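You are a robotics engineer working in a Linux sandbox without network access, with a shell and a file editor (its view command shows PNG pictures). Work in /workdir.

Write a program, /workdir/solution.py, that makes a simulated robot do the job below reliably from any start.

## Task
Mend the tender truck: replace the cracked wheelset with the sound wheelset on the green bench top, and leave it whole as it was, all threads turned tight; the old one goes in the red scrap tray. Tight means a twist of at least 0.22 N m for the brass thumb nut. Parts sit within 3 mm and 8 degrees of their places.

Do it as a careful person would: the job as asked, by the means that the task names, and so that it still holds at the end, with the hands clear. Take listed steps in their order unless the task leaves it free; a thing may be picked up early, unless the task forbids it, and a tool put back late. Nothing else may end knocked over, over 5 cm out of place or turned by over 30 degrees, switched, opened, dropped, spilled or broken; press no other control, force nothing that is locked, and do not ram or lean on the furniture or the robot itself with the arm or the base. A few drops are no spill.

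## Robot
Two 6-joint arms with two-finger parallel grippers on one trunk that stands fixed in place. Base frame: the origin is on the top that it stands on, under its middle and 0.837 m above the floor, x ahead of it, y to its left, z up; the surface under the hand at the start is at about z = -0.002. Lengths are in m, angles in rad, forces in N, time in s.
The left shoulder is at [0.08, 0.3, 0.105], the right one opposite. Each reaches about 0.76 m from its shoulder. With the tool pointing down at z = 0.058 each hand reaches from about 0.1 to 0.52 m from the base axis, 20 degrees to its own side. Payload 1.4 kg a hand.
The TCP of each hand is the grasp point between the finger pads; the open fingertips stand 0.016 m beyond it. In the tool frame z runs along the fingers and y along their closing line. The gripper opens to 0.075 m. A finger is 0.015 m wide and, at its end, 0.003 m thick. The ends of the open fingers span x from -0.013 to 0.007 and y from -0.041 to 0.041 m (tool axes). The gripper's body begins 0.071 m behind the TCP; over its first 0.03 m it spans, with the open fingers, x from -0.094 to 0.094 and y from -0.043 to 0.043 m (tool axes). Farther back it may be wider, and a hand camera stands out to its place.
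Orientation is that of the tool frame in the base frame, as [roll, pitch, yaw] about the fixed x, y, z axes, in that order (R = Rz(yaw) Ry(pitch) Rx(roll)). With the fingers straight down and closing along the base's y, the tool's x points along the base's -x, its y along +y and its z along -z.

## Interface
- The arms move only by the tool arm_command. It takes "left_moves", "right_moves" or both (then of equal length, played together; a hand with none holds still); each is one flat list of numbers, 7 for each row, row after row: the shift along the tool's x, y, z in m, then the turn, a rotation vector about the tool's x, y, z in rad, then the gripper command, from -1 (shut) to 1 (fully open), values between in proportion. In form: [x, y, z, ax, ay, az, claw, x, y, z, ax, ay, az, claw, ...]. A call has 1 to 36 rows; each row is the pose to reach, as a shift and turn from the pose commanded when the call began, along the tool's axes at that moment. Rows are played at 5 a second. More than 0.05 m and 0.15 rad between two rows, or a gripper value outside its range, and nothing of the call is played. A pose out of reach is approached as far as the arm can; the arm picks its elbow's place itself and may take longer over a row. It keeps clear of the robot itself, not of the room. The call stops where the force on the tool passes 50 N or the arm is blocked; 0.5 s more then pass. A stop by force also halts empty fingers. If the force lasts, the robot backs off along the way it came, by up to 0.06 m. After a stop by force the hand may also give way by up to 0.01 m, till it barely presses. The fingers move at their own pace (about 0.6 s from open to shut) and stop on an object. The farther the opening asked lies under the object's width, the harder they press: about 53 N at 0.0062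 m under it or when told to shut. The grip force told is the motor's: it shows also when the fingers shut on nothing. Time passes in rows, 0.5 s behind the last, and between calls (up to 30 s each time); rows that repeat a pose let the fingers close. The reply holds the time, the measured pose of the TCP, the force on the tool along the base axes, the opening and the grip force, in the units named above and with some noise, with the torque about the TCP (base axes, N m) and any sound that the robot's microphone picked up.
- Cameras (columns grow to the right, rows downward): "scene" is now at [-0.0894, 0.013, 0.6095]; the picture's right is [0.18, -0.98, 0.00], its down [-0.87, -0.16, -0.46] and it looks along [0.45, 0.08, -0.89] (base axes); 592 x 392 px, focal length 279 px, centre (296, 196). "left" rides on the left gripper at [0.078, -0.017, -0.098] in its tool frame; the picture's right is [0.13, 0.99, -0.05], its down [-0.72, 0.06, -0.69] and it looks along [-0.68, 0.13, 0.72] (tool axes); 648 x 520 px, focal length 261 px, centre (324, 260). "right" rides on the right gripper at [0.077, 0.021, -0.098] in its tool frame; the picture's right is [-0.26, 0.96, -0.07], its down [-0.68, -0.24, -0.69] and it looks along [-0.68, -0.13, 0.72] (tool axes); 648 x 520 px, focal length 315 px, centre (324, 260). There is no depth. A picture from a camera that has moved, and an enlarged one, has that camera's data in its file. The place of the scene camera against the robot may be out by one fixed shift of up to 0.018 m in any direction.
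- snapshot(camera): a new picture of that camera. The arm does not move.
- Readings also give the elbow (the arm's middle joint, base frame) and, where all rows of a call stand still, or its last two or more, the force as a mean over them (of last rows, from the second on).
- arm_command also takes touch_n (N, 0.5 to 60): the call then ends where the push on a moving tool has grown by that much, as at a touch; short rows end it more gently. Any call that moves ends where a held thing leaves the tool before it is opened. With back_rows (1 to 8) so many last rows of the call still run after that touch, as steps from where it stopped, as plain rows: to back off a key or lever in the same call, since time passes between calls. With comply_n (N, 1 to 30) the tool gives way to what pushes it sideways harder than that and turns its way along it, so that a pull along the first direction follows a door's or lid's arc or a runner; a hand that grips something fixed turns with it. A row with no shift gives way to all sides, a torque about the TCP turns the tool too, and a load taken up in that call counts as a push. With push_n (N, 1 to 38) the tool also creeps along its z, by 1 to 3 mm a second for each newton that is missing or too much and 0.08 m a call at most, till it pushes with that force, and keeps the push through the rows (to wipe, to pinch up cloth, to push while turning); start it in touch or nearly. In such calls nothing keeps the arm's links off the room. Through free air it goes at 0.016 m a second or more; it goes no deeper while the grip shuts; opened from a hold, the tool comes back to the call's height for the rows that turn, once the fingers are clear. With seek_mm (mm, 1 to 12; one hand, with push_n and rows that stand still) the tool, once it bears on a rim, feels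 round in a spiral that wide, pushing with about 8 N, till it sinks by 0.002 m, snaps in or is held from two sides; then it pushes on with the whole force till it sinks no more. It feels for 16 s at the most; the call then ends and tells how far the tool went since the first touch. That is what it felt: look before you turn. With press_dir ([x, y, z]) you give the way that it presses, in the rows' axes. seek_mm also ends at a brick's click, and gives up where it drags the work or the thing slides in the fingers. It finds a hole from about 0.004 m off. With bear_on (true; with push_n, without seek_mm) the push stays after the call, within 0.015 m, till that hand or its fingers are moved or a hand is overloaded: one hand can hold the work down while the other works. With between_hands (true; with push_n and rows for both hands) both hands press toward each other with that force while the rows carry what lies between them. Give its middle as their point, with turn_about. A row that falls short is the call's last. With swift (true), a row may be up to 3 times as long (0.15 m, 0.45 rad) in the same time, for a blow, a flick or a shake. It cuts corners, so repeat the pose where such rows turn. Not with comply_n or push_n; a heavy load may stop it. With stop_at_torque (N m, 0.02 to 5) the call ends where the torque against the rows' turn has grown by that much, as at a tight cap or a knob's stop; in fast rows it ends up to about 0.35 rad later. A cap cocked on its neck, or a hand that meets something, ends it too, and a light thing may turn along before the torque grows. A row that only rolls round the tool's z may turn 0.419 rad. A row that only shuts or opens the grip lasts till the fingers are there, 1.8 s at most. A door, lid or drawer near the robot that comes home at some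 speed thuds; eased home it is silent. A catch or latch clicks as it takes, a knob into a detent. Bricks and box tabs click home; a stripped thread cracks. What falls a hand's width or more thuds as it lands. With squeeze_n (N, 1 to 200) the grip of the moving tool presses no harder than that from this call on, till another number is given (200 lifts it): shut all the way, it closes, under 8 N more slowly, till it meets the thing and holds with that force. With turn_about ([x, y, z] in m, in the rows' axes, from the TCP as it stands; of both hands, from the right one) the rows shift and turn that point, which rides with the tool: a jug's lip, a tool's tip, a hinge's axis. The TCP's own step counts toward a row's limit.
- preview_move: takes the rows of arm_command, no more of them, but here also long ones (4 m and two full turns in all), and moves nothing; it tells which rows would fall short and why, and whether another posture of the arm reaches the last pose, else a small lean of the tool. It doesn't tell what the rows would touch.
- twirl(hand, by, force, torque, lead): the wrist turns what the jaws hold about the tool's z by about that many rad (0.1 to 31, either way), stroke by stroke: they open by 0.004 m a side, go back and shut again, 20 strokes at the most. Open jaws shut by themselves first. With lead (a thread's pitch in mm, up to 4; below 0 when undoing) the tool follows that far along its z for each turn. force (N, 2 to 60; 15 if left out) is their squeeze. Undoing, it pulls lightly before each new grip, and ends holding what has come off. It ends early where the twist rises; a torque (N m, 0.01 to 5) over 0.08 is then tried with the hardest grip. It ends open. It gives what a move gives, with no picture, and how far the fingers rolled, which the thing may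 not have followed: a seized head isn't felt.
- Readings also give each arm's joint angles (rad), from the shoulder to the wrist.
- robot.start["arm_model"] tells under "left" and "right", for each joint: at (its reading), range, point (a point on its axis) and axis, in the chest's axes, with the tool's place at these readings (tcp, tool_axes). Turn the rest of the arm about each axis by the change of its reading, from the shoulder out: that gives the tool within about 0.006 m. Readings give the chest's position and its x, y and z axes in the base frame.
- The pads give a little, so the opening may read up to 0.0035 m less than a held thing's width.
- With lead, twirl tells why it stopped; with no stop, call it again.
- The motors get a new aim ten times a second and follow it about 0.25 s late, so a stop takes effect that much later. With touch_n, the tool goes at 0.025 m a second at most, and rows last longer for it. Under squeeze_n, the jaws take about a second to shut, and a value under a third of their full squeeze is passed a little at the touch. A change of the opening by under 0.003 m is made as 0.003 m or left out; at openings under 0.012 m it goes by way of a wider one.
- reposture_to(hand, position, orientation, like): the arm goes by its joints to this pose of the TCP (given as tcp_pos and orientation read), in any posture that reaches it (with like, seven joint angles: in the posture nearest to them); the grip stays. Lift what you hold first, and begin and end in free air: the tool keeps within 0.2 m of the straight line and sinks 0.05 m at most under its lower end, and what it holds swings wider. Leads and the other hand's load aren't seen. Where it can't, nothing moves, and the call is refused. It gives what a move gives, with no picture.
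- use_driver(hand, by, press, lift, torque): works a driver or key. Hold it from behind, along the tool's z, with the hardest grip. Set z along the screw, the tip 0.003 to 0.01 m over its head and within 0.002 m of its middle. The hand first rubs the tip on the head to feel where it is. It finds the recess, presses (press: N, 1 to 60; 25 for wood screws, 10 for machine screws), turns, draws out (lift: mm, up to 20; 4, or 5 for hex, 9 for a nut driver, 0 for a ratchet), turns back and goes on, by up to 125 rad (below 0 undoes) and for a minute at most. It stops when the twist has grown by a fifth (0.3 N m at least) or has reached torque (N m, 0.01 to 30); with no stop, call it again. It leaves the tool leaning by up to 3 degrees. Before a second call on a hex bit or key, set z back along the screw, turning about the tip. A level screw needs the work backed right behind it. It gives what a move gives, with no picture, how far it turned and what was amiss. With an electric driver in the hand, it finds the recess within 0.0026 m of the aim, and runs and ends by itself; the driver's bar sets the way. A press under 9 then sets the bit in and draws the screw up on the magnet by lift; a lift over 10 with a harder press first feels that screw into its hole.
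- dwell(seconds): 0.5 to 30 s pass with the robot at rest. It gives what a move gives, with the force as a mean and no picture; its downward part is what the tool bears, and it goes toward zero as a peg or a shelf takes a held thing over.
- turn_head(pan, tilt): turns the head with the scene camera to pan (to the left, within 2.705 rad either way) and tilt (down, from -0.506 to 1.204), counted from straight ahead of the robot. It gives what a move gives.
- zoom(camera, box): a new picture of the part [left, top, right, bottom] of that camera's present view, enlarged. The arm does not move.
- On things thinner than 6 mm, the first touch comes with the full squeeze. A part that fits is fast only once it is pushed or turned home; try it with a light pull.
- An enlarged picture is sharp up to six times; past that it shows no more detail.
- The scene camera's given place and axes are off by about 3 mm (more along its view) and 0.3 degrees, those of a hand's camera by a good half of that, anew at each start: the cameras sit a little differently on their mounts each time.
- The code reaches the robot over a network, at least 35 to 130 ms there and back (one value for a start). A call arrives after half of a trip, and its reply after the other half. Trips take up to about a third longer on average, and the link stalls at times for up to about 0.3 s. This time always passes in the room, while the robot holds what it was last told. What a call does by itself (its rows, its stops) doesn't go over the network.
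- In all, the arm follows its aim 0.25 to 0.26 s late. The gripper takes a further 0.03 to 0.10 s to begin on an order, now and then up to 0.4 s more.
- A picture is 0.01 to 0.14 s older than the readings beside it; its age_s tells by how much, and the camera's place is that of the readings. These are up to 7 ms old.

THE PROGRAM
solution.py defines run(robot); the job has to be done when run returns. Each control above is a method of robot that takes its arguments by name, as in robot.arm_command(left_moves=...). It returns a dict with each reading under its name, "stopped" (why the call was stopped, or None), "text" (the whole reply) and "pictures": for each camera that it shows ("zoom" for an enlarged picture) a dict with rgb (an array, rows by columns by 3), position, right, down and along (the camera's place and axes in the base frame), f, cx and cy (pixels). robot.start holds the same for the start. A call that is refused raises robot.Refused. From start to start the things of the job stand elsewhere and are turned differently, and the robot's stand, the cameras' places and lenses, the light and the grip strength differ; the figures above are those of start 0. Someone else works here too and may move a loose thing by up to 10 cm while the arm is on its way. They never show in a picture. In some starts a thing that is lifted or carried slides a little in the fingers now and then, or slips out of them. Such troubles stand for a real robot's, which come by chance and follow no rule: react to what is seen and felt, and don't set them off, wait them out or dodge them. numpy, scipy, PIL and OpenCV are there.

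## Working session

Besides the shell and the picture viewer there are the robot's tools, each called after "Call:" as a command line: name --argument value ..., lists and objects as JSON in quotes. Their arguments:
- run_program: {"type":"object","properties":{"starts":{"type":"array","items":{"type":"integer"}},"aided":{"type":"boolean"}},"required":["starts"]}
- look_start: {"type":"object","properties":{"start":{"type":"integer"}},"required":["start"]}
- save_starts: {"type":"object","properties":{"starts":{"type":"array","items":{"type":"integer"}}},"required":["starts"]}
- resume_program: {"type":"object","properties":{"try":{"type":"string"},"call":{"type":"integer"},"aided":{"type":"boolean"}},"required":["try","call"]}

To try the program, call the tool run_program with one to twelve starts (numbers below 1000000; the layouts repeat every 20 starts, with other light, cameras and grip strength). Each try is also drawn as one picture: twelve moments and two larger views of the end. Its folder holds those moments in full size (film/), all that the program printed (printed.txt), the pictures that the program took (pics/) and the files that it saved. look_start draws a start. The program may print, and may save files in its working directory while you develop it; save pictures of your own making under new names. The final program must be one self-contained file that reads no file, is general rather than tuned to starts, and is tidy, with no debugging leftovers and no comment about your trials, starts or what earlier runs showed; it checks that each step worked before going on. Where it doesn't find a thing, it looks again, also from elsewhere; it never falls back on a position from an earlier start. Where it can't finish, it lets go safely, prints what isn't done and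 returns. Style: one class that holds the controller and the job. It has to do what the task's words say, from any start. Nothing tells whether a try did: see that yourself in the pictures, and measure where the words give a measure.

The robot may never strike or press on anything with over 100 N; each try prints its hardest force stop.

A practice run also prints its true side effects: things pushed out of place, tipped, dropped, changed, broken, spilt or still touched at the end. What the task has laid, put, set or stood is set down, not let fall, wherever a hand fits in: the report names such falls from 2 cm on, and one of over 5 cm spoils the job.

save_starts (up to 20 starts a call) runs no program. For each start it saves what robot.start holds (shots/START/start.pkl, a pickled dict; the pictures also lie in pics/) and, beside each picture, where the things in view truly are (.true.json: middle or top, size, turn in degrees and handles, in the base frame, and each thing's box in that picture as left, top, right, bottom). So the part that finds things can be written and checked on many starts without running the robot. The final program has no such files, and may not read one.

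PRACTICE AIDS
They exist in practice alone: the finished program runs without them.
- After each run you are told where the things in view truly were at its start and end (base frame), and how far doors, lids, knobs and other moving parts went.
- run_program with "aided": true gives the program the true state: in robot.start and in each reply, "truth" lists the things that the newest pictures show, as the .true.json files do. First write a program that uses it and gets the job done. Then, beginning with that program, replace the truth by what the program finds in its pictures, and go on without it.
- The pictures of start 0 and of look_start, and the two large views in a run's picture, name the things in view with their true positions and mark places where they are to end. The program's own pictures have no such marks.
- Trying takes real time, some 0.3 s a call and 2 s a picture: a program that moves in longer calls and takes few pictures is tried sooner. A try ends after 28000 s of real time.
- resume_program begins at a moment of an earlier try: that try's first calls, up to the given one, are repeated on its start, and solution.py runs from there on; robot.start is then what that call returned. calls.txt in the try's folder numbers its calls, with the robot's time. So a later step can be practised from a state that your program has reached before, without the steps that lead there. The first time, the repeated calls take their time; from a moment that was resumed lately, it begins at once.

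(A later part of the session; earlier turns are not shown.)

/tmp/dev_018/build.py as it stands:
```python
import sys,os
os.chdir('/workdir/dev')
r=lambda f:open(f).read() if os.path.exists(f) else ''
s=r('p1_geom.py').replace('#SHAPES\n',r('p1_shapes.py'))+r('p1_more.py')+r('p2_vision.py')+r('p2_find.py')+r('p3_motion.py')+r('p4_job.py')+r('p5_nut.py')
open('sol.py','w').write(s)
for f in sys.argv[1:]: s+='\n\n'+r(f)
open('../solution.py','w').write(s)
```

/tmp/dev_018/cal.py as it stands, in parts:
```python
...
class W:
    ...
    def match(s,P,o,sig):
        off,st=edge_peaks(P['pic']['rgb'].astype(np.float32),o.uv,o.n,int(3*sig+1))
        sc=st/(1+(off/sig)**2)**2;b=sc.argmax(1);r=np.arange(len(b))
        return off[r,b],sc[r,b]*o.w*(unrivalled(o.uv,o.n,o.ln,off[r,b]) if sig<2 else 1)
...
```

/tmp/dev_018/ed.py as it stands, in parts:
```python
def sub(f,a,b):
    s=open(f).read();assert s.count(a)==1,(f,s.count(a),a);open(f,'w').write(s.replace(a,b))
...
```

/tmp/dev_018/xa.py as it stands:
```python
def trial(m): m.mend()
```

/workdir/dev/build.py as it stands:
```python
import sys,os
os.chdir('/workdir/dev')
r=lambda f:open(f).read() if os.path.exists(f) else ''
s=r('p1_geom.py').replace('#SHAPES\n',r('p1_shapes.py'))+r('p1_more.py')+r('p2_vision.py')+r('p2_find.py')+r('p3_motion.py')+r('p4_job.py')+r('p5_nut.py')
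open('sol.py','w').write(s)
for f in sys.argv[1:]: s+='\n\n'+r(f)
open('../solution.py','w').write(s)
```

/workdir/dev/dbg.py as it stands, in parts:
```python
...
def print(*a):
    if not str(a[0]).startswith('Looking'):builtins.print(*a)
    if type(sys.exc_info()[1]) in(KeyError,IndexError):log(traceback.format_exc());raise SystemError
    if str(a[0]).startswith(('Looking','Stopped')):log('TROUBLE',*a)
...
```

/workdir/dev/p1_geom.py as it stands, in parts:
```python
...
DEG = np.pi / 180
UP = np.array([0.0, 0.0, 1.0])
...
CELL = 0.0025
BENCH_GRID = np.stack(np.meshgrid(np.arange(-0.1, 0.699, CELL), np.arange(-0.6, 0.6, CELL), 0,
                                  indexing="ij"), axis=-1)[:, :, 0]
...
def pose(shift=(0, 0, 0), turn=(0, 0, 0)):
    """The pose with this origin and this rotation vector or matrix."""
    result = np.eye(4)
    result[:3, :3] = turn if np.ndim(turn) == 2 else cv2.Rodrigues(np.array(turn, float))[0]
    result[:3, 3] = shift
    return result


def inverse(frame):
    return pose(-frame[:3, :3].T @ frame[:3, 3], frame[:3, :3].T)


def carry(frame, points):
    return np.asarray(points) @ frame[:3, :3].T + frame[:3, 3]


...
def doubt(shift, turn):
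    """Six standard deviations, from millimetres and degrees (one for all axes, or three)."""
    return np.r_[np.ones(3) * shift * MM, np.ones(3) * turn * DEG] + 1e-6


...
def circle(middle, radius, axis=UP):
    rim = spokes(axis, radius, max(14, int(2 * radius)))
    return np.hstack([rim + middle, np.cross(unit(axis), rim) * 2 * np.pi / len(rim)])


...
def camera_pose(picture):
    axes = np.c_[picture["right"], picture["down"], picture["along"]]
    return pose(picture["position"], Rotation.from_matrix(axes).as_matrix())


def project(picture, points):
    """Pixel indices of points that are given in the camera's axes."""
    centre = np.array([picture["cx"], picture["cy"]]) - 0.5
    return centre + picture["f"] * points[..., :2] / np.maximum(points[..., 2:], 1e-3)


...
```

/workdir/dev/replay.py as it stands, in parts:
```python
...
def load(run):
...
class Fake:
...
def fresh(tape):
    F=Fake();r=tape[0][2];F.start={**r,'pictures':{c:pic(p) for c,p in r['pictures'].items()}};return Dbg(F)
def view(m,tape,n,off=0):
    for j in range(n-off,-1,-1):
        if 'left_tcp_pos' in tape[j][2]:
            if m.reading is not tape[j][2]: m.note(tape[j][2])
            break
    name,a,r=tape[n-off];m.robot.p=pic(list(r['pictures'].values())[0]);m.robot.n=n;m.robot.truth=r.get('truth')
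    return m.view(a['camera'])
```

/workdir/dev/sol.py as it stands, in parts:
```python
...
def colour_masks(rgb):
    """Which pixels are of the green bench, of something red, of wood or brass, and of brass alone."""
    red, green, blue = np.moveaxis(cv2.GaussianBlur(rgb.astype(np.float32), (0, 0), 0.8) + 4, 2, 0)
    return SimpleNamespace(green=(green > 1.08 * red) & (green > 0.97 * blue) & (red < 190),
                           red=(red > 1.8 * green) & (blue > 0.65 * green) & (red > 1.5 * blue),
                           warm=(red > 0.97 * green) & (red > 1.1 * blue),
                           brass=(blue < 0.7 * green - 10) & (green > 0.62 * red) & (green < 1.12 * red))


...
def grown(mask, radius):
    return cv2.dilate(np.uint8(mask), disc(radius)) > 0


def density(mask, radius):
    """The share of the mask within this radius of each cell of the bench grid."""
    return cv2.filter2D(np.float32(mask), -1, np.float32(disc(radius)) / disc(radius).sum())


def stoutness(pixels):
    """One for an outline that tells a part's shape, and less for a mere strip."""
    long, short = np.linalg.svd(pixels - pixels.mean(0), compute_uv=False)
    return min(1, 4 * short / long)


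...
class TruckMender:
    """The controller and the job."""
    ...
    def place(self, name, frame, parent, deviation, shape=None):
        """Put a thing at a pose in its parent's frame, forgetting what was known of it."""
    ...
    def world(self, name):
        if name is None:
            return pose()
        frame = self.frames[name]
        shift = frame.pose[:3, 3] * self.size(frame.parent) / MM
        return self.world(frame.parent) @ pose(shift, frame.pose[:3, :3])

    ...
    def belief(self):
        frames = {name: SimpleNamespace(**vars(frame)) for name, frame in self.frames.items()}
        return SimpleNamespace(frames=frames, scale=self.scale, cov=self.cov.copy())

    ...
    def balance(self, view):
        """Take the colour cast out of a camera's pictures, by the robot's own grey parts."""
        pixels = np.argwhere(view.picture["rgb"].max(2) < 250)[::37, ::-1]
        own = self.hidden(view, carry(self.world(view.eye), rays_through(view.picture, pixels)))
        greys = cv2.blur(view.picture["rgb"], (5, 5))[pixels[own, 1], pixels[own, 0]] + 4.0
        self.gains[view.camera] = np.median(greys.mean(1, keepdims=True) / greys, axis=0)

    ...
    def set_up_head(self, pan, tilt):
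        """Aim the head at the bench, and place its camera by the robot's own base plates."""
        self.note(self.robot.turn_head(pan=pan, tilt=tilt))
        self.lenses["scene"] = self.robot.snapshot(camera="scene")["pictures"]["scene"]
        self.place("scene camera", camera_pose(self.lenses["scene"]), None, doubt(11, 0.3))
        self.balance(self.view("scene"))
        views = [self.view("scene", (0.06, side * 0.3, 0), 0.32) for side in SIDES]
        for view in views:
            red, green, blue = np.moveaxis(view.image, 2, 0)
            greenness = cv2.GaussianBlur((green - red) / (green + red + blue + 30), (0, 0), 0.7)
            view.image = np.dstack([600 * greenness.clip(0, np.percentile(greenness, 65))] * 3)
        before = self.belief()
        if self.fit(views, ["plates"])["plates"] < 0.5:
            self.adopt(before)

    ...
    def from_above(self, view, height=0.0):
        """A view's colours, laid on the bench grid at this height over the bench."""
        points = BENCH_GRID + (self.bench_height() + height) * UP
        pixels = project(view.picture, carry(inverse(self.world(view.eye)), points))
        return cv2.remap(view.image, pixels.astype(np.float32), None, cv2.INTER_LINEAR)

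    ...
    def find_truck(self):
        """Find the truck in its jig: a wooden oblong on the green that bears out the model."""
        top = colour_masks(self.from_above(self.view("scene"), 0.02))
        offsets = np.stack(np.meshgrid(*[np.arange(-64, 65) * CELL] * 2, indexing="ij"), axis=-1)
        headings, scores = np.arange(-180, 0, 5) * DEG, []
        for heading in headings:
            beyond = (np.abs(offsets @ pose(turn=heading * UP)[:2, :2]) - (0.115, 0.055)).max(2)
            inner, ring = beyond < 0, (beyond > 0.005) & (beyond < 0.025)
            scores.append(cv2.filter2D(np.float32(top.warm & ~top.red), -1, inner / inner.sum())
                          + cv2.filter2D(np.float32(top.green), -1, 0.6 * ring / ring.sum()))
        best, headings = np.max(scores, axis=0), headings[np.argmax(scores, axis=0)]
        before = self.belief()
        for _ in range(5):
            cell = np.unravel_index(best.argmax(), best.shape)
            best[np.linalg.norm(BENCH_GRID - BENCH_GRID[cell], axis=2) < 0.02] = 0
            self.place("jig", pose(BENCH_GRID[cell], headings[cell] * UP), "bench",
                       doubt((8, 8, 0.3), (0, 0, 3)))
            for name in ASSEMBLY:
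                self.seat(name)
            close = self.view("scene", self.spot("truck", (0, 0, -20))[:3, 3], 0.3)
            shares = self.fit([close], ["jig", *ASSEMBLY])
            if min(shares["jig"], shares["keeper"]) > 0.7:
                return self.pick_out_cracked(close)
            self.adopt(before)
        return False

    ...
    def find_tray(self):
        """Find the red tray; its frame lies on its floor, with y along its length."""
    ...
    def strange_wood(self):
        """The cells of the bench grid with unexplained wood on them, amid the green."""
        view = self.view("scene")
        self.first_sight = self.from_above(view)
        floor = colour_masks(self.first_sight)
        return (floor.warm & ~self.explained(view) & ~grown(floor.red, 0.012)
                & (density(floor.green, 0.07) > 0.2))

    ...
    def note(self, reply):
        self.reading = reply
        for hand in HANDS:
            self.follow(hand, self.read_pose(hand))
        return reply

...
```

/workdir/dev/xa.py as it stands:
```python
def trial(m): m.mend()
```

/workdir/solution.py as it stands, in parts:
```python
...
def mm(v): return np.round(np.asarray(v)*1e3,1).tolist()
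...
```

View /tmp/a.png

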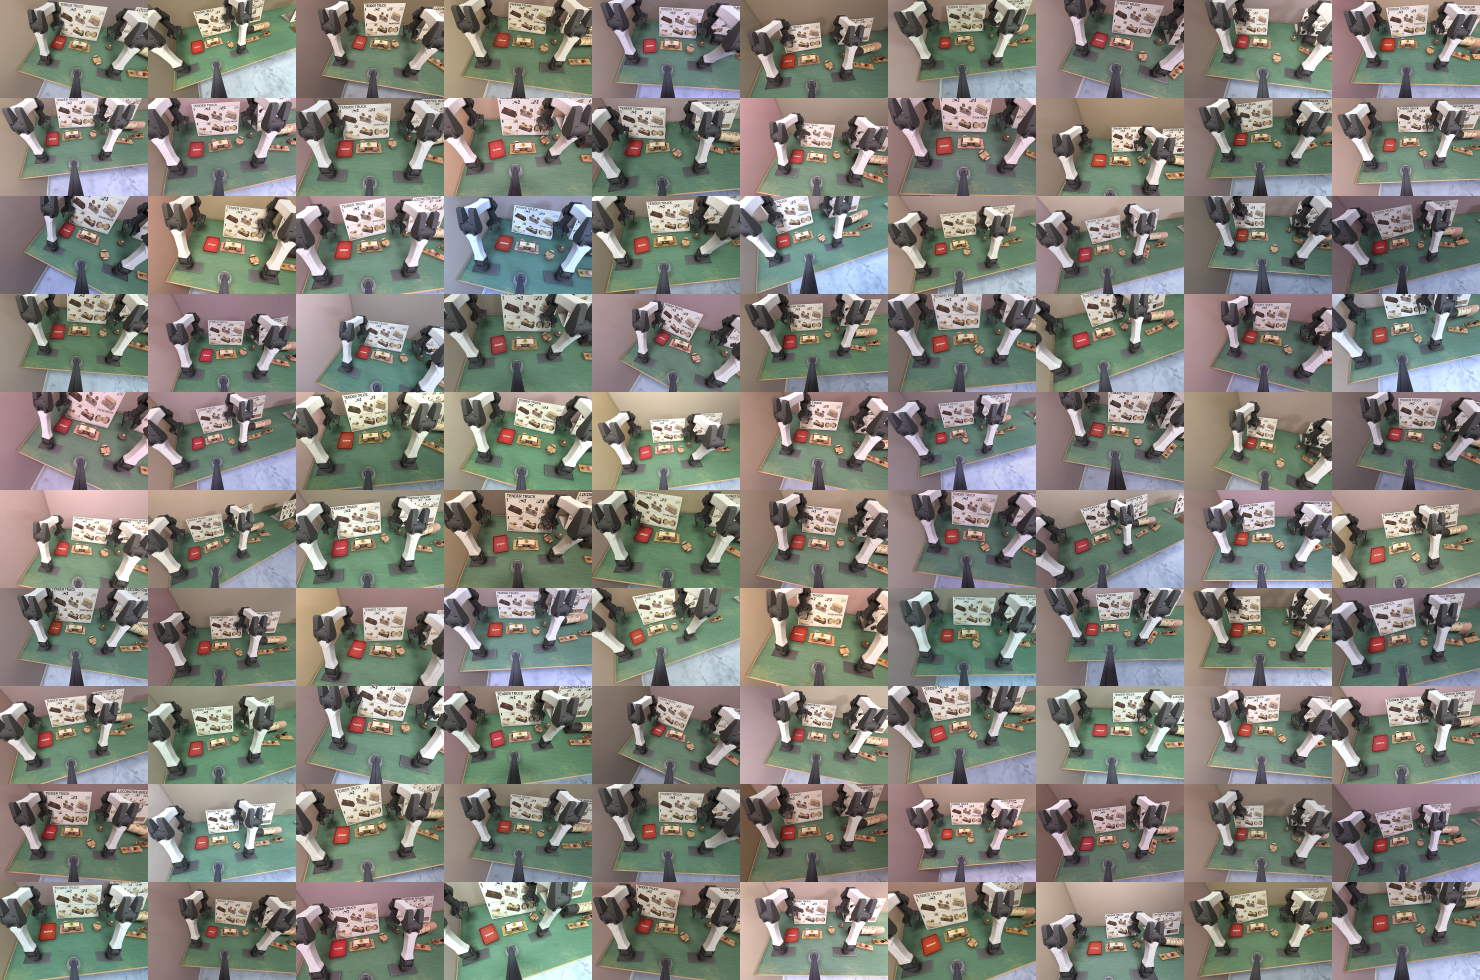

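```bash
cd /workdir/dev; cat > t23.py <<'EOF'
# cache rectified, balanced views of all starts -> /tmp/views/*.pkl
exec(open('/workdir/dev/replay.py').read())
import json,re
os.makedirs('/tmp/views',exist_ok=True)
def log(*a):pass
def dump(key,m,v,truth):
    m.balance(v);v.image=np.float32(v.picture['rgb']*m.gains['scene'])
    pickle.dump(dict(reading={k:x for k,x in m.reading.items() if k!='pictures'},start=m.robot.start,pic=v.picture,gains=m.gains['scene'],truth=truth,cam=m.world('scene camera')),open('/tmp/views/%s.pkl'%key,'wb'))
for d in sorted(glob.glob('/workdir/shots/*')):
    F=Fake();F.start=pickle.load(open(d+'/start.pkl','rb'));m=TruckMender(F);F.p=F.start['pictures']['scene']
    m.place('scene camera',camera_pose(F.p),None,doubt(11,.3))
    dump('s%03d'%int(os.path.basename(d)),m,m.view('scene'),json.load(open(d+'/pics/000_scene.true.json'))['things'])
seen=set()
for d in sorted(glob.glob('/workdir/runs/0*'))[::-1]:
    r=os.path.basename(d);k=re.match(r'(\d+)_start(\d+)$',r)
    if not k or int(k[1])<17 or k[2] in seen or not os.path.exists(d+'/tape.pkl'):continue
    tape=load(r+'/')
    if len(tape)<11 or tape[10][0]!='snapshot' or tape[5][0]!='turn_head':continue
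    seen.add(k[2]);m=fresh(tape);m.place('scene camera',camera_pose(tape[10][2]['pictures']['scene']),None,doubt(11,.3))
    dump('r%03d'%int(k[2]),m,view(m,tape,10),tape[10][2]['truth'])
EOF
OMP_NUM_THREADS=1 python3 t23.py; ls /tmp/views | wc -l
cat > t24.py <<'EOF'
exec(open('/workdir/dev/replay.py').read())
def get(f):
    D=pickle.load(open(f,'rb'));F=Fake();F.start=D['start'];m=TruckMender(F);F.p=D['pic'];m.note(D['reading']);m.gains['scene']=D['gains'];m.lenses['scene']=F.p
    m.place('scene camera',D['cam'],None,doubt(11,.3));T={}
    for t in D['truth']:
        if 'centre' in t:T.setdefault(t['name'],[]).append(t)
    return m,T
def dist(p):return np.linalg.norm((BENCH_GRID-p)[...,:2],axis=2)
offsets = np.stack(np.meshgrid(*[np.arange(-64, 65) * CELL] * 2, indexing="ij"), axis=-1)
def score(wood,green,w=.6):
    headings, scores = np.arange(-180, 0, 5) * DEG, []
    for heading in headings:
        beyond = (np.abs(offsets @ pose(turn=heading * UP)[:2, :2]) - (0.115, 0.055)).max(2)
        inner, ring = beyond < 0, (beyond > 0.005) & (beyond < 0.025)
        scores.append(cv2.filter2D(np.float32(wood), -1, inner / inner.sum())+ cv2.filter2D(np.float32(green), -1, w * ring / ring.sum()))
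    return np.max(scores, axis=0), headings[np.argmax(scores, axis=0)]
if __name__=='__main__':
  rows=[]
  for f in sorted(glob.glob('/tmp/views/*.pkl')):
    m,T=get(f);v=m.view('scene');top=colour_masks(m.from_above(v,.02));t=T['walnut tender truck'][0];d=dist(t['centre']);r={'key':f[-8:-4]}
    wood=top.warm&~top.red
    broad=grown(~grown(density(top.green,0.005)>0.5,0.09),0.09)
    for n,w in(('old',wood),('new',wood&~broad)):
        b,h=score(w,top.green);c=np.unravel_index(np.where(d<.06,b,0).argmax(),b.shape)
        r[n]=b[c]-b[d>.08].max();r[n+'pos']=-d[c]*1e3;r[n+'yaw']=-abs(h[c]/DEG-t['yaw'])
    ok=m.find_tray();t=T['red scrap tray'][-1]
    r['tray']=-np.linalg.norm((m.world('tray')[:3,3]-t['centre'])[:2])*1e3 if ok else -999
    fl=colour_masks(m.from_above(v));sp=min(T['sound wheelset'],key=lambda t:t['centre'][2])
    r['spare']=density(m.strange_wood(),.04)[dist(sp['centre'])<.04].max() if sp['centre'][2]<.036 else 9
    near=(np.abs(BENCH_GRID[...,0]-.07)<.04)&(np.abs(BENCH_GRID[...,1]-.03)<.08)
    r['green']=fl.green[near].mean();c=m.from_above(v)[near].mean(0)+4;r['g/r']=c[1]/c[0];r['g/b']=c[1]/c[2];r['-red']=-c[0]
    p=project(v.picture,carry(inverse(m.world(v.eye)),T['brass thumb nut'][0]['centre'])).astype(int) if 'brass thumb nut' in T else None
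    r['brass']=colour_masks(v.image).brass[p[1]-12:p[1]+12,p[0]-12:p[0]+12].sum() if p is not None else 999
    rows.append(r)
  for k in list(rows[0])[1:]:
    s=sorted(rows,key=itemgetter(k));builtins.print(k,'median %.2f |'%s[len(s)//2][k],' '.join('%s:%.2f'%(r['key'],r[k]) for r in s[:10]))
EOF
time OMP_NUM_THREADS=1 python3 t24.py
```

```text
120
old median 0.24 | s008:-0.06 s250:-0.05 s244:-0.00 s288:0.00 s210:0.00 s200:0.00 s221:0.02 s295:0.02 s215:0.03 s290:0.04
oldpos median -11.51 | s017:-25.28 s217:-23.75 s297:-23.03 s252:-22.59 s230:-22.55 s234:-20.80 s274:-20.12 s250:-20.02 s003:-19.73 s256:-19.42
oldyaw median -1.00 | s001:-2.00 s005:-2.00 s007:-2.00 s009:-2.00 s012:-2.00 s013:-2.00 s201:-2.00 s205:-2.00 s207:-2.00 s209:-2.00
new median 0.29 | s008:-0.06 s250:-0.05 s210:0.00 s200:0.00 s288:0.01 s290:0.04 s268:0.05 s248:0.06 s010:0.07 s270:0.07
newpos median -11.51 | s017:-25.28 s217:-23.75 s297:-23.03 s252:-22.59 s230:-22.55 s234:-20.80 s274:-20.12 s250:-20.02 s003:-19.73 s256:-19.42
newyaw median -1.00 | s001:-2.00 s005:-2.00 s007:-2.00 s009:-2.00 s012:-2.00 s013:-2.00 s201:-2.00 s205:-2.00 s207:-2.00 s209:-2.00
tray median -6.52 | s256:-18.28 s017:-16.38 s260:-15.95 s252:-15.65 s291:-15.60 s219:-15.41 s011:-15.18 s217:-15.18 s230:-14.41 s003:-14.20
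spare median 1.00 | s286:0.96 s221:0.96 s011:0.97 s266:0.97 s251:0.97 s259:0.97 s244:0.97 s246:0.97 s265:0.97 s268:0.97
green median 0.86 | s288:0.79 s203:0.80 s299:0.80 s257:0.81 s207:0.81 s278:0.81 s273:0.81 s263:0.81 s213:0.81 s298:0.81
g/r median 1.27 | s288:1.20 s240:1.22 s259:1.22 s210:1.22 s006:1.23 s278:1.23 s207:1.23 s255:1.23 s298:1.23 s203:1.23
g/b median 1.13 | s258:1.09 s264:1.09 s278:1.09 s259:1.09 s263:1.09 s295:1.09 s297:1.09 s223:1.10 s293:1.10 s225:1.10
-red median -105.20 | s244:-135.05 s295:-130.70 s215:-129.96 s225:-128.76 s297:-128.22 s221:-127.54 s293:-127.04 s250:-126.70 s259:-125.94 s281:-125.46
brass median 73.00 | s007:37.00 s227:40.00 s241:43.00 s246:43.00 s251:43.00 s274:43.00 s244:44.00 s288:45.00 s257:46.00 s275:46.00Traceback (most recent call last):
  File "/workdir/dev/t23.py", line 17, in <module>
    tape=load(r+'/')
  File "<string>", line 7, in load
NotADirectoryError: [Errno 20] Not a directory: '/workdir/runs/033_start92/calls.txt/tape.pkl'

real	2m6.314s
user	2m4.063s
sys	0m2.122s
```

```bash
cd /workdir/dev; sed -i "s#load(r+'/')#load(r)#" t23.py; OMP_NUM_THREADS=1 python3 t23.py; ls /tmp/views | wc -l
cat > t25.py <<'EOF'
__name__='x';exec(open('/workdir/dev/t24.py').read())
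ims=[]
for k in sys.argv[1:]:
    m,T=get('/tmp/views/%s.pkl'%k);v=m.view('scene');im=m.from_above(v,.02);top=colour_masks(im);t=T['walnut tender truck'][0];d=dist(t['centre'])
    broad=grown(~grown(density(top.green,0.005)>0.5,0.09),0.09);w=top.warm&~top.red&~broad
    b,h=score(w,top.green);c=np.unravel_index(np.where(d>.08,b,0).argmax(),b.shape)
    a=np.uint8(im.clip(0,255))[...,::-1].copy();cv2.circle(a,(int(c[1]),int(c[0])),6,(255,0,255),2)
    ims.append(np.vstack([a[::-1,::-1],np.uint8(np.dstack([broad*120,top.green*150,w*255]))[::-1,::-1]]))
cv2.imwrite('/tmp/a.png',cv2.resize(np.hstack(ims),None,fx=.75,fy=.75,interpolation=cv2.INTER_AREA))
EOF
python3 t25.py s008 s250 s210 r087
```

```text
205Traceback (most recent call last):
  File "/workdir/dev/t25.py", line 4, in <module>
    m,T=get('/tmp/views/%s.pkl'%k);v=m.view('scene');im=m.from_above(v,.02);top=colour_masks(im);t=T['walnut tender truck'][0];d=dist(t['centre'])
        ~~~^^^^^^^^^^^^^^^^^^^^^^^
  File "<string>", line 3, in get
FileNotFoundError: [Errno 2] No such file or directory: '/tmp/views/r087.pkl'
```

View /tmp/a.png

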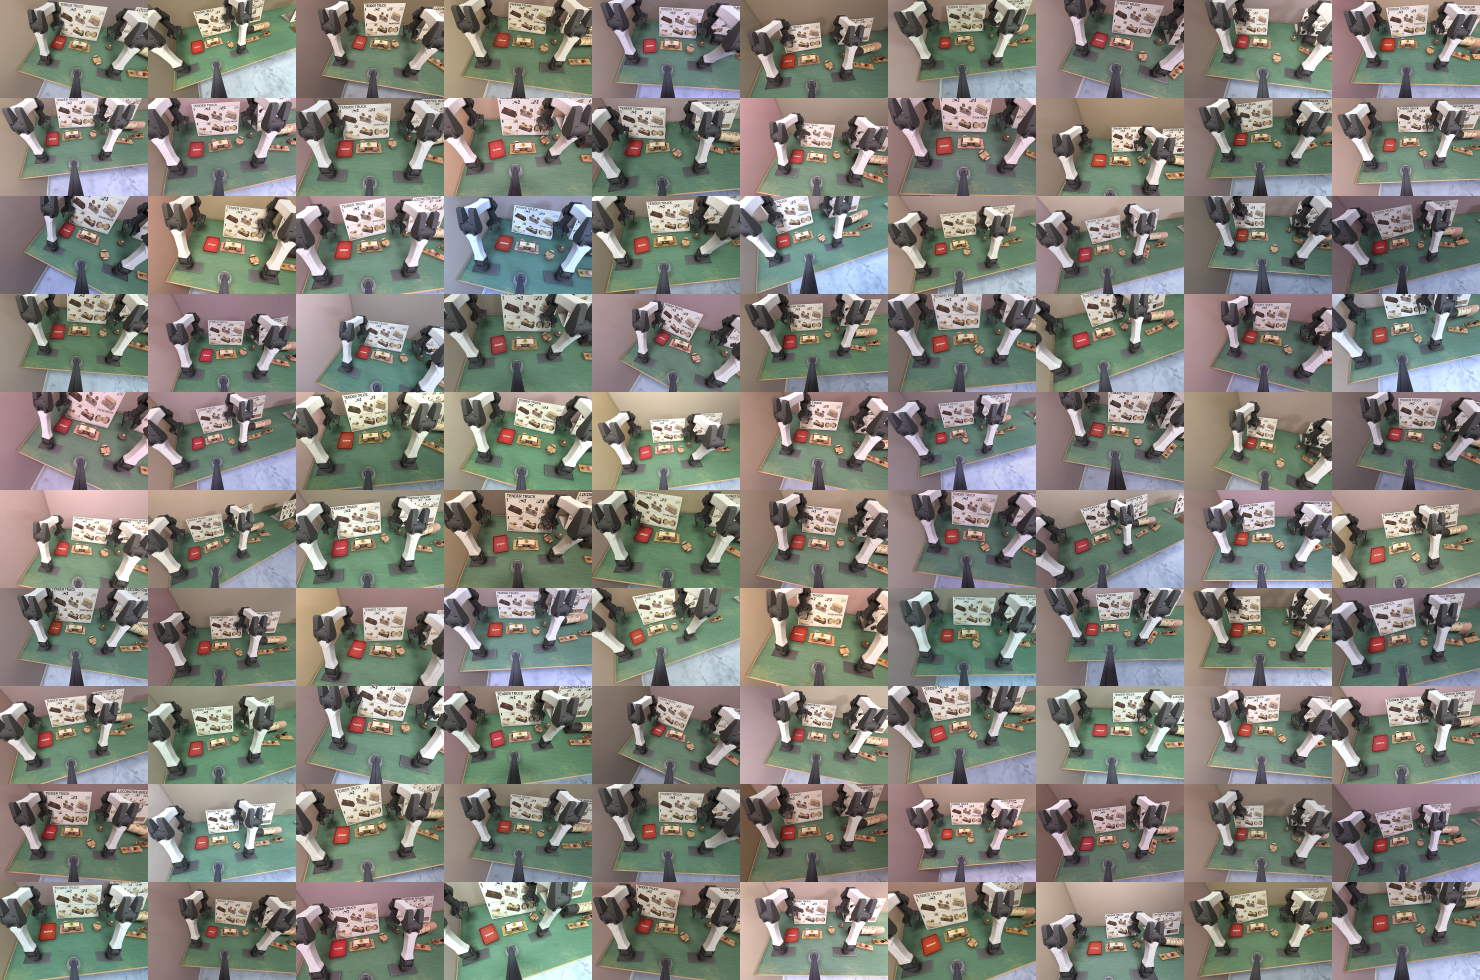

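```bash
cd /workdir/dev; cat > /tmp/r87.py <<'EOF'
__name__='x';exec(open('/workdir/dev/t24.py').read())
import json
D=pickle.load(open('/tmp/views/r067.pkl','rb'));J=json.load(open('/workdir/runs/033_start87/pics/011_scene.json'))
J=J.get('camera',J) if isinstance(J.get('camera'),dict) else J
builtins.print(J)
D['pic']={**D['pic'],**{k:J[k] for k in('position','right','down','along','f','cx','cy')},'rgb':cv2.imread('/workdir/runs/033_start87/pics/011_scene.png')[...,::-1].copy()};D['cam']=camera_pose(D['pic'])
pickle.dump(D,open('/tmp/views/r087.pkl','wb'))
m,T=get('/tmp/views/r087.pkl');m.balance(m.view('scene'));D['gains']=m.gains['scene'];pickle.dump(D,open('/tmp/views/r087.pkl','wb'))
EOF
python3 /tmp/r87.py && python3 t25.py s008 s250 s210 r087
```

```text
{'position': [-0.0888, 0.0001, 0.609], 'right': [0.0008, -1.0, 0.0], 'down': [-0.8915, -0.0007, -0.453], 'along': [0.453, 0.0004, -0.8915], 'f': 262.1, 'cx': 296.0, 'cy': 196.0, 'age_s': 0.122}
```

View /tmp/a.png

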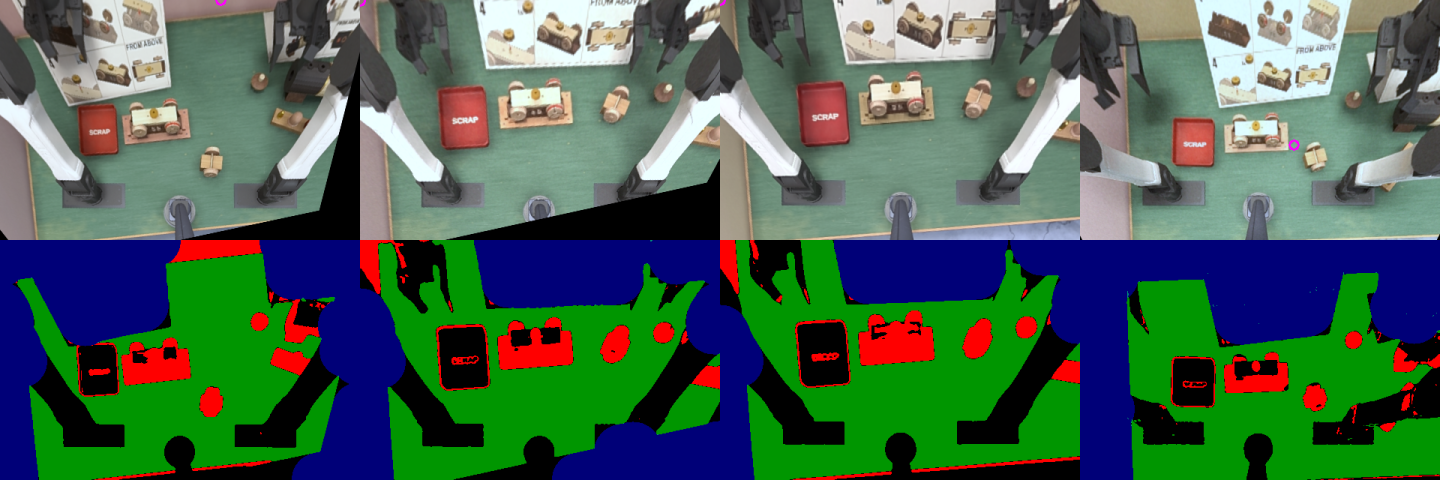

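```bash
cd /workdir/dev; python3 - <<'EOF'
s=open('t24.py').read()
s=s.replace('inner / inner.sum())+','inner / inner.sum(),borderType=0)+').replace('w * ring / ring.sum()))','w * ring / ring.sum(),borderType=0))')
s=s.replace("(('old',wood),('new',wood&~broad))","(('old',wood),('new',wood&~broad),('mix',(~top.green&~top.red&~broad)*(1+top.warm)/2))")
s=s.replace("    rows.append(r)","""    im=cv2.blur(m.from_above(v,.015),(15,15))+4;q=im[...,0]/im[...,1];dt=dist(t['centre'])
    r['-rivalred']=-np.sort(q[dt>.16])[-2000];r['trayred']=np.percentile(q[(dt>.04)&(dt<.05)],20)
    rows.append(r)""").replace('s[:10]','s[:6]')
open('t24.py','w').write(s)
EOF
time OMP_NUM_THREADS=1 python3 t24.py
```

```text
old median 0.28 | s295:0.03 r087:0.03 s215:0.03 s288:0.05 r024:0.06 r006:0.08
oldpos median -11.67 | r017:-28.62 s017:-25.28 s217:-23.75 s297:-23.03 s252:-22.59 s230:-22.55
oldyaw median -1.00 | r066:-5.00 r007:-2.00 r009:-2.00 r012:-2.00 r013:-2.00 r021:-2.00
new median 0.33 | r006:0.08 s262:0.08 s282:0.09 s222:0.10 r046:0.10 s202:0.13
newpos median -11.67 | r017:-28.62 s017:-25.28 s217:-23.75 s297:-23.03 s252:-22.59 s230:-22.55
newyaw median -1.00 | r066:-5.00 r007:-2.00 r009:-2.00 r012:-2.00 r013:-2.00 r021:-2.00
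mix median 0.35 | r006:0.11 s262:0.11 s282:0.11 s222:0.11 s206:0.13 r046:0.13
mixpos median -11.54 | r017:-26.42 s017:-25.28 s217:-23.75 s297:-23.03 s252:-22.59 s230:-22.55
mixyaw median -1.00 | r066:-5.00 r007:-2.00 r009:-2.00 r012:-2.00 r013:-2.00 r021:-2.00
tray median -6.84 | r081:-21.51 s256:-18.28 r066:-17.73 r017:-17.31 r070:-16.43 s017:-16.38
spare median 1.00 | r090:0.93 r087:0.95 r048:0.95 s286:0.96 r091:0.96 s221:0.96
green median 0.86 | s288:0.79 r076:0.79 s203:0.80 s299:0.80 s257:0.81 s207:0.81
g/r median 1.27 | s288:1.20 r090:1.21 r028:1.21 r036:1.21 s240:1.22 s259:1.22
g/b median 1.12 | r056:1.06 r065:1.07 r053:1.08 r036:1.08 s258:1.09 s264:1.09
-red median -107.60 | r047:-138.09 r090:-137.08 s244:-135.05 r087:-132.45 s295:-130.70 s215:-129.96
brass median 76.00 | r007:37.00 s007:37.00 r086:38.00 r068:39.00 s227:40.00 s241:43.00
-rivalred median -1.20 | s292:-1.28 r038:-1.27 s220:-1.27 s273:-1.26 s231:-1.26 s229:-1.26
trayred median 2.09 | r033:1.73 s250:1.78 s216:1.78 r023:1.80 s274:1.80 s297:1.82
real	5m15.775s
user	5m8.344s
sys	0m4.374s
```

```bash
cd /workdir/dev; cat > t26.py <<'EOF'
__name__='x';exec(open('/workdir/dev/t24.py').read())
cm=colour_masks;R={}
for f in sorted(glob.glob('/tmp/views/*.pkl')):
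    m,T=get(f);v=m.view('scene');m.view=lambda *a:v;t=T['red scrap tray'][-1]
    for th in(1.3,1.4,1.5,1.6,1.7,1.8,1.9,2.0):
        def colour_masks(rgb):
            red, green, blue = np.moveaxis(cv2.GaussianBlur(rgb.astype(np.float32), (0, 0), 0.8) + 4, 2, 0)
            return SimpleNamespace(red=(red > th * green) & (blue > 0.65 * green) & (red > 1.5 * blue))
        ok=m.find_tray();e=np.abs(m.tray_size-sorted(t['size'][:2])).max()*1e3 if ok else 999
        R.setdefault(th,[]).append((round(e),f[-8:-4]))
for th,r in R.items():r.sort();builtins.print(th,'median',r[len(r)//2][0],'n>12',sum(e>12 for e,_ in r),r[::-1][:6])
EOF
time OMP_NUM_THREADS=1 python3 t26.py
```

```text
1.3 median 9 n>12 40 [(18, 's210'), (17, 's220'), (17, 's014'), (16, 's290'), (16, 's280'), (16, 's270')]
1.4 median 9 n>12 25 [(18, 's210'), (17, 's220'), (16, 's280'), (16, 's014'), (15, 's290'), (15, 'r038')]
1.5 median 8 n>12 16 [(16, 's220'), (16, 's210'), (15, 's280'), (15, 's014'), (14, 's296'), (14, 's009')]
1.6 median 7 n>12 6 [(15, 's280'), (15, 's220'), (15, 's210'), (14, 's296'), (14, 's014'), (14, 's009')]
1.7 median 6 n>12 8 [(15, 's220'), (15, 's209'), (14, 's296'), (14, 's280'), (13, 's217'), (13, 's210')]
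1.8 median 5 n>12 5 [(15, 's209'), (14, 's296'), (14, 's280'), (14, 's220'), (13, 's217'), (12, 's210')]
1.9 median 5 n>12 6 [(21, 'r033'), (15, 's209'), (13, 's296'), (13, 's280'), (13, 's220'), (13, 's217')]
2.0 median 4 n>12 11 [(27, 'r033'), (24, 'r036'), (20, 's216'), (20, 'r053'), (17, 'r056'), (14, 's296')]
real	0m14.582s
user	0m14.725s
sys	0m1.110s
```

```bash
cd /workdir/dev; python3 - <<'EOF'
from ed import *
sub('p1_more.py','red=(red > 1.8 * green)','red=(red > 1.7 * green)')
sub('p1_more.py','''def stoutness(pixels):''','''def oblongs(colours, half_sizes):
    """For each cell of the bench grid: how well a wooden oblong amid green fits there, and its heading."""
    broad = grown(~grown(density(colours.green, 0.005) > 0.5, 0.09), 0.09)
    wood = ~(colours.green | colours.red | broad) * (1 + colours.warm) / 2
    offsets = np.stack(np.meshgrid(*[np.arange(-64, 65) * CELL] * 2, indexing="ij"), axis=-1)
    headings, scores = np.arange(-180, 0, 5) * DEG, []
    for heading in headings:
        beyond = (np.abs(offsets @ pose(turn=heading * UP)[:2, :2]) - half_sizes).max(2)
        zones = (wood, beyond < 0), (0.6 * colours.green, (beyond > 0.005) & (beyond < 0.025))
        scores.append(sum(cv2.filter2D(np.float32(mask), -1, zone / zone.sum(), borderType=cv2.BORDER_CONSTANT)
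                          for mask, zone in zones))
    return np.max(scores, axis=0), headings[np.argmax(scores, axis=0)]


def stoutness(pixels):''')
s=open('p2_find.py').read()
a=s.index('        top = colour_masks(self.from_above(self.view("scene"), 0.02))');b=s.index('        before = self.belief()\n        for _ in range(5):')
s=s[:a]+'        best, headings = oblongs(colour_masks(self.from_above(self.view("scene"), 0.02)), (0.115, 0.055))\n'+s[b:].replace('for _ in range(5):','for _ in range(12):',1)
open('p2_find.py','w').write(s)
EOF
python3 build.py; awk 'length>112 {print FILENAME": "FNR": "length}' sol.py; grep -n "def find_truck" -A20 sol.py; cat > /tmp/c.py <<'EOF'
__name__='x';exec(open('/workdir/dev/t24.py').read())
for k in 'r087 s008 s250 r006 r017'.split():
    m,T=get('/tmp/views/%s.pkl'%k);b,h=oblongs(colour_masks(m.from_above(m.view('scene'),.02)),(.115,.055));c=np.unravel_index(b.argmax(),b.shape);t=T['walnut tender truck'][0]
    builtins.print(k,mm(BENCH_GRID[c]-t['centre'])[:2],h[c]/DEG,t['yaw'])
EOF
python3 /tmp/c.py; cmp sol.py ../solution.py && echo same
```

```text
850:    def find_truck(self):
851-        """Find the truck in its jig: a wooden oblong on the green that bears out the model."""
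852-        best, headings = oblongs(colour_masks(self.from_above(self.view("scene"), 0.02)), (0.115, 0.055))
853-        before = self.belief()
854-        for _ in range(12):
855-            cell = np.unravel_index(best.argmax(), best.shape)
856-            best[np.linalg.norm(BENCH_GRID - BENCH_GRID[cell], axis=2) < 0.02] = 0
857-            self.place("jig", pose(BENCH_GRID[cell], headings[cell] * UP), "bench",
858-                       doubt((8, 8, 0.3), (0, 0, 3)))
859-            for name in ASSEMBLY:
860-                self.seat(name)
861-            close = self.view("scene", self.spot("truck", (0, 0, -20))[:3, 3], 0.3)
862-            shares = self.fit([close], ["jig", *ASSEMBLY])
863-            if min(shares["jig"], shares["keeper"]) > 0.7:
864-                return self.pick_out_cracked(close)
865-            self.adopt(before)
866-        return False
867-
868-    def redness(self, view, name):
869-        """How red the reddest quarter of a wheelset's visible treads is."""
870-        rim = spokes(np.array([0, 1, 0]), 22.5, 40)
r087 [-5.5, 0.5] -90.0 -88.0
s008 [-12.5, -11.0] -85.0 -84.0
s250 [-17.5, -1.5] -85.0 -86.0
r006 [-3.5, -4.5] -85.0 -85.0
r017 [-23.0, 13.0] -90.0 -90.0
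same
```

```bash
cd /workdir/dev; python3 build.py dbg.py xa.py
```

```text
(no output)
```

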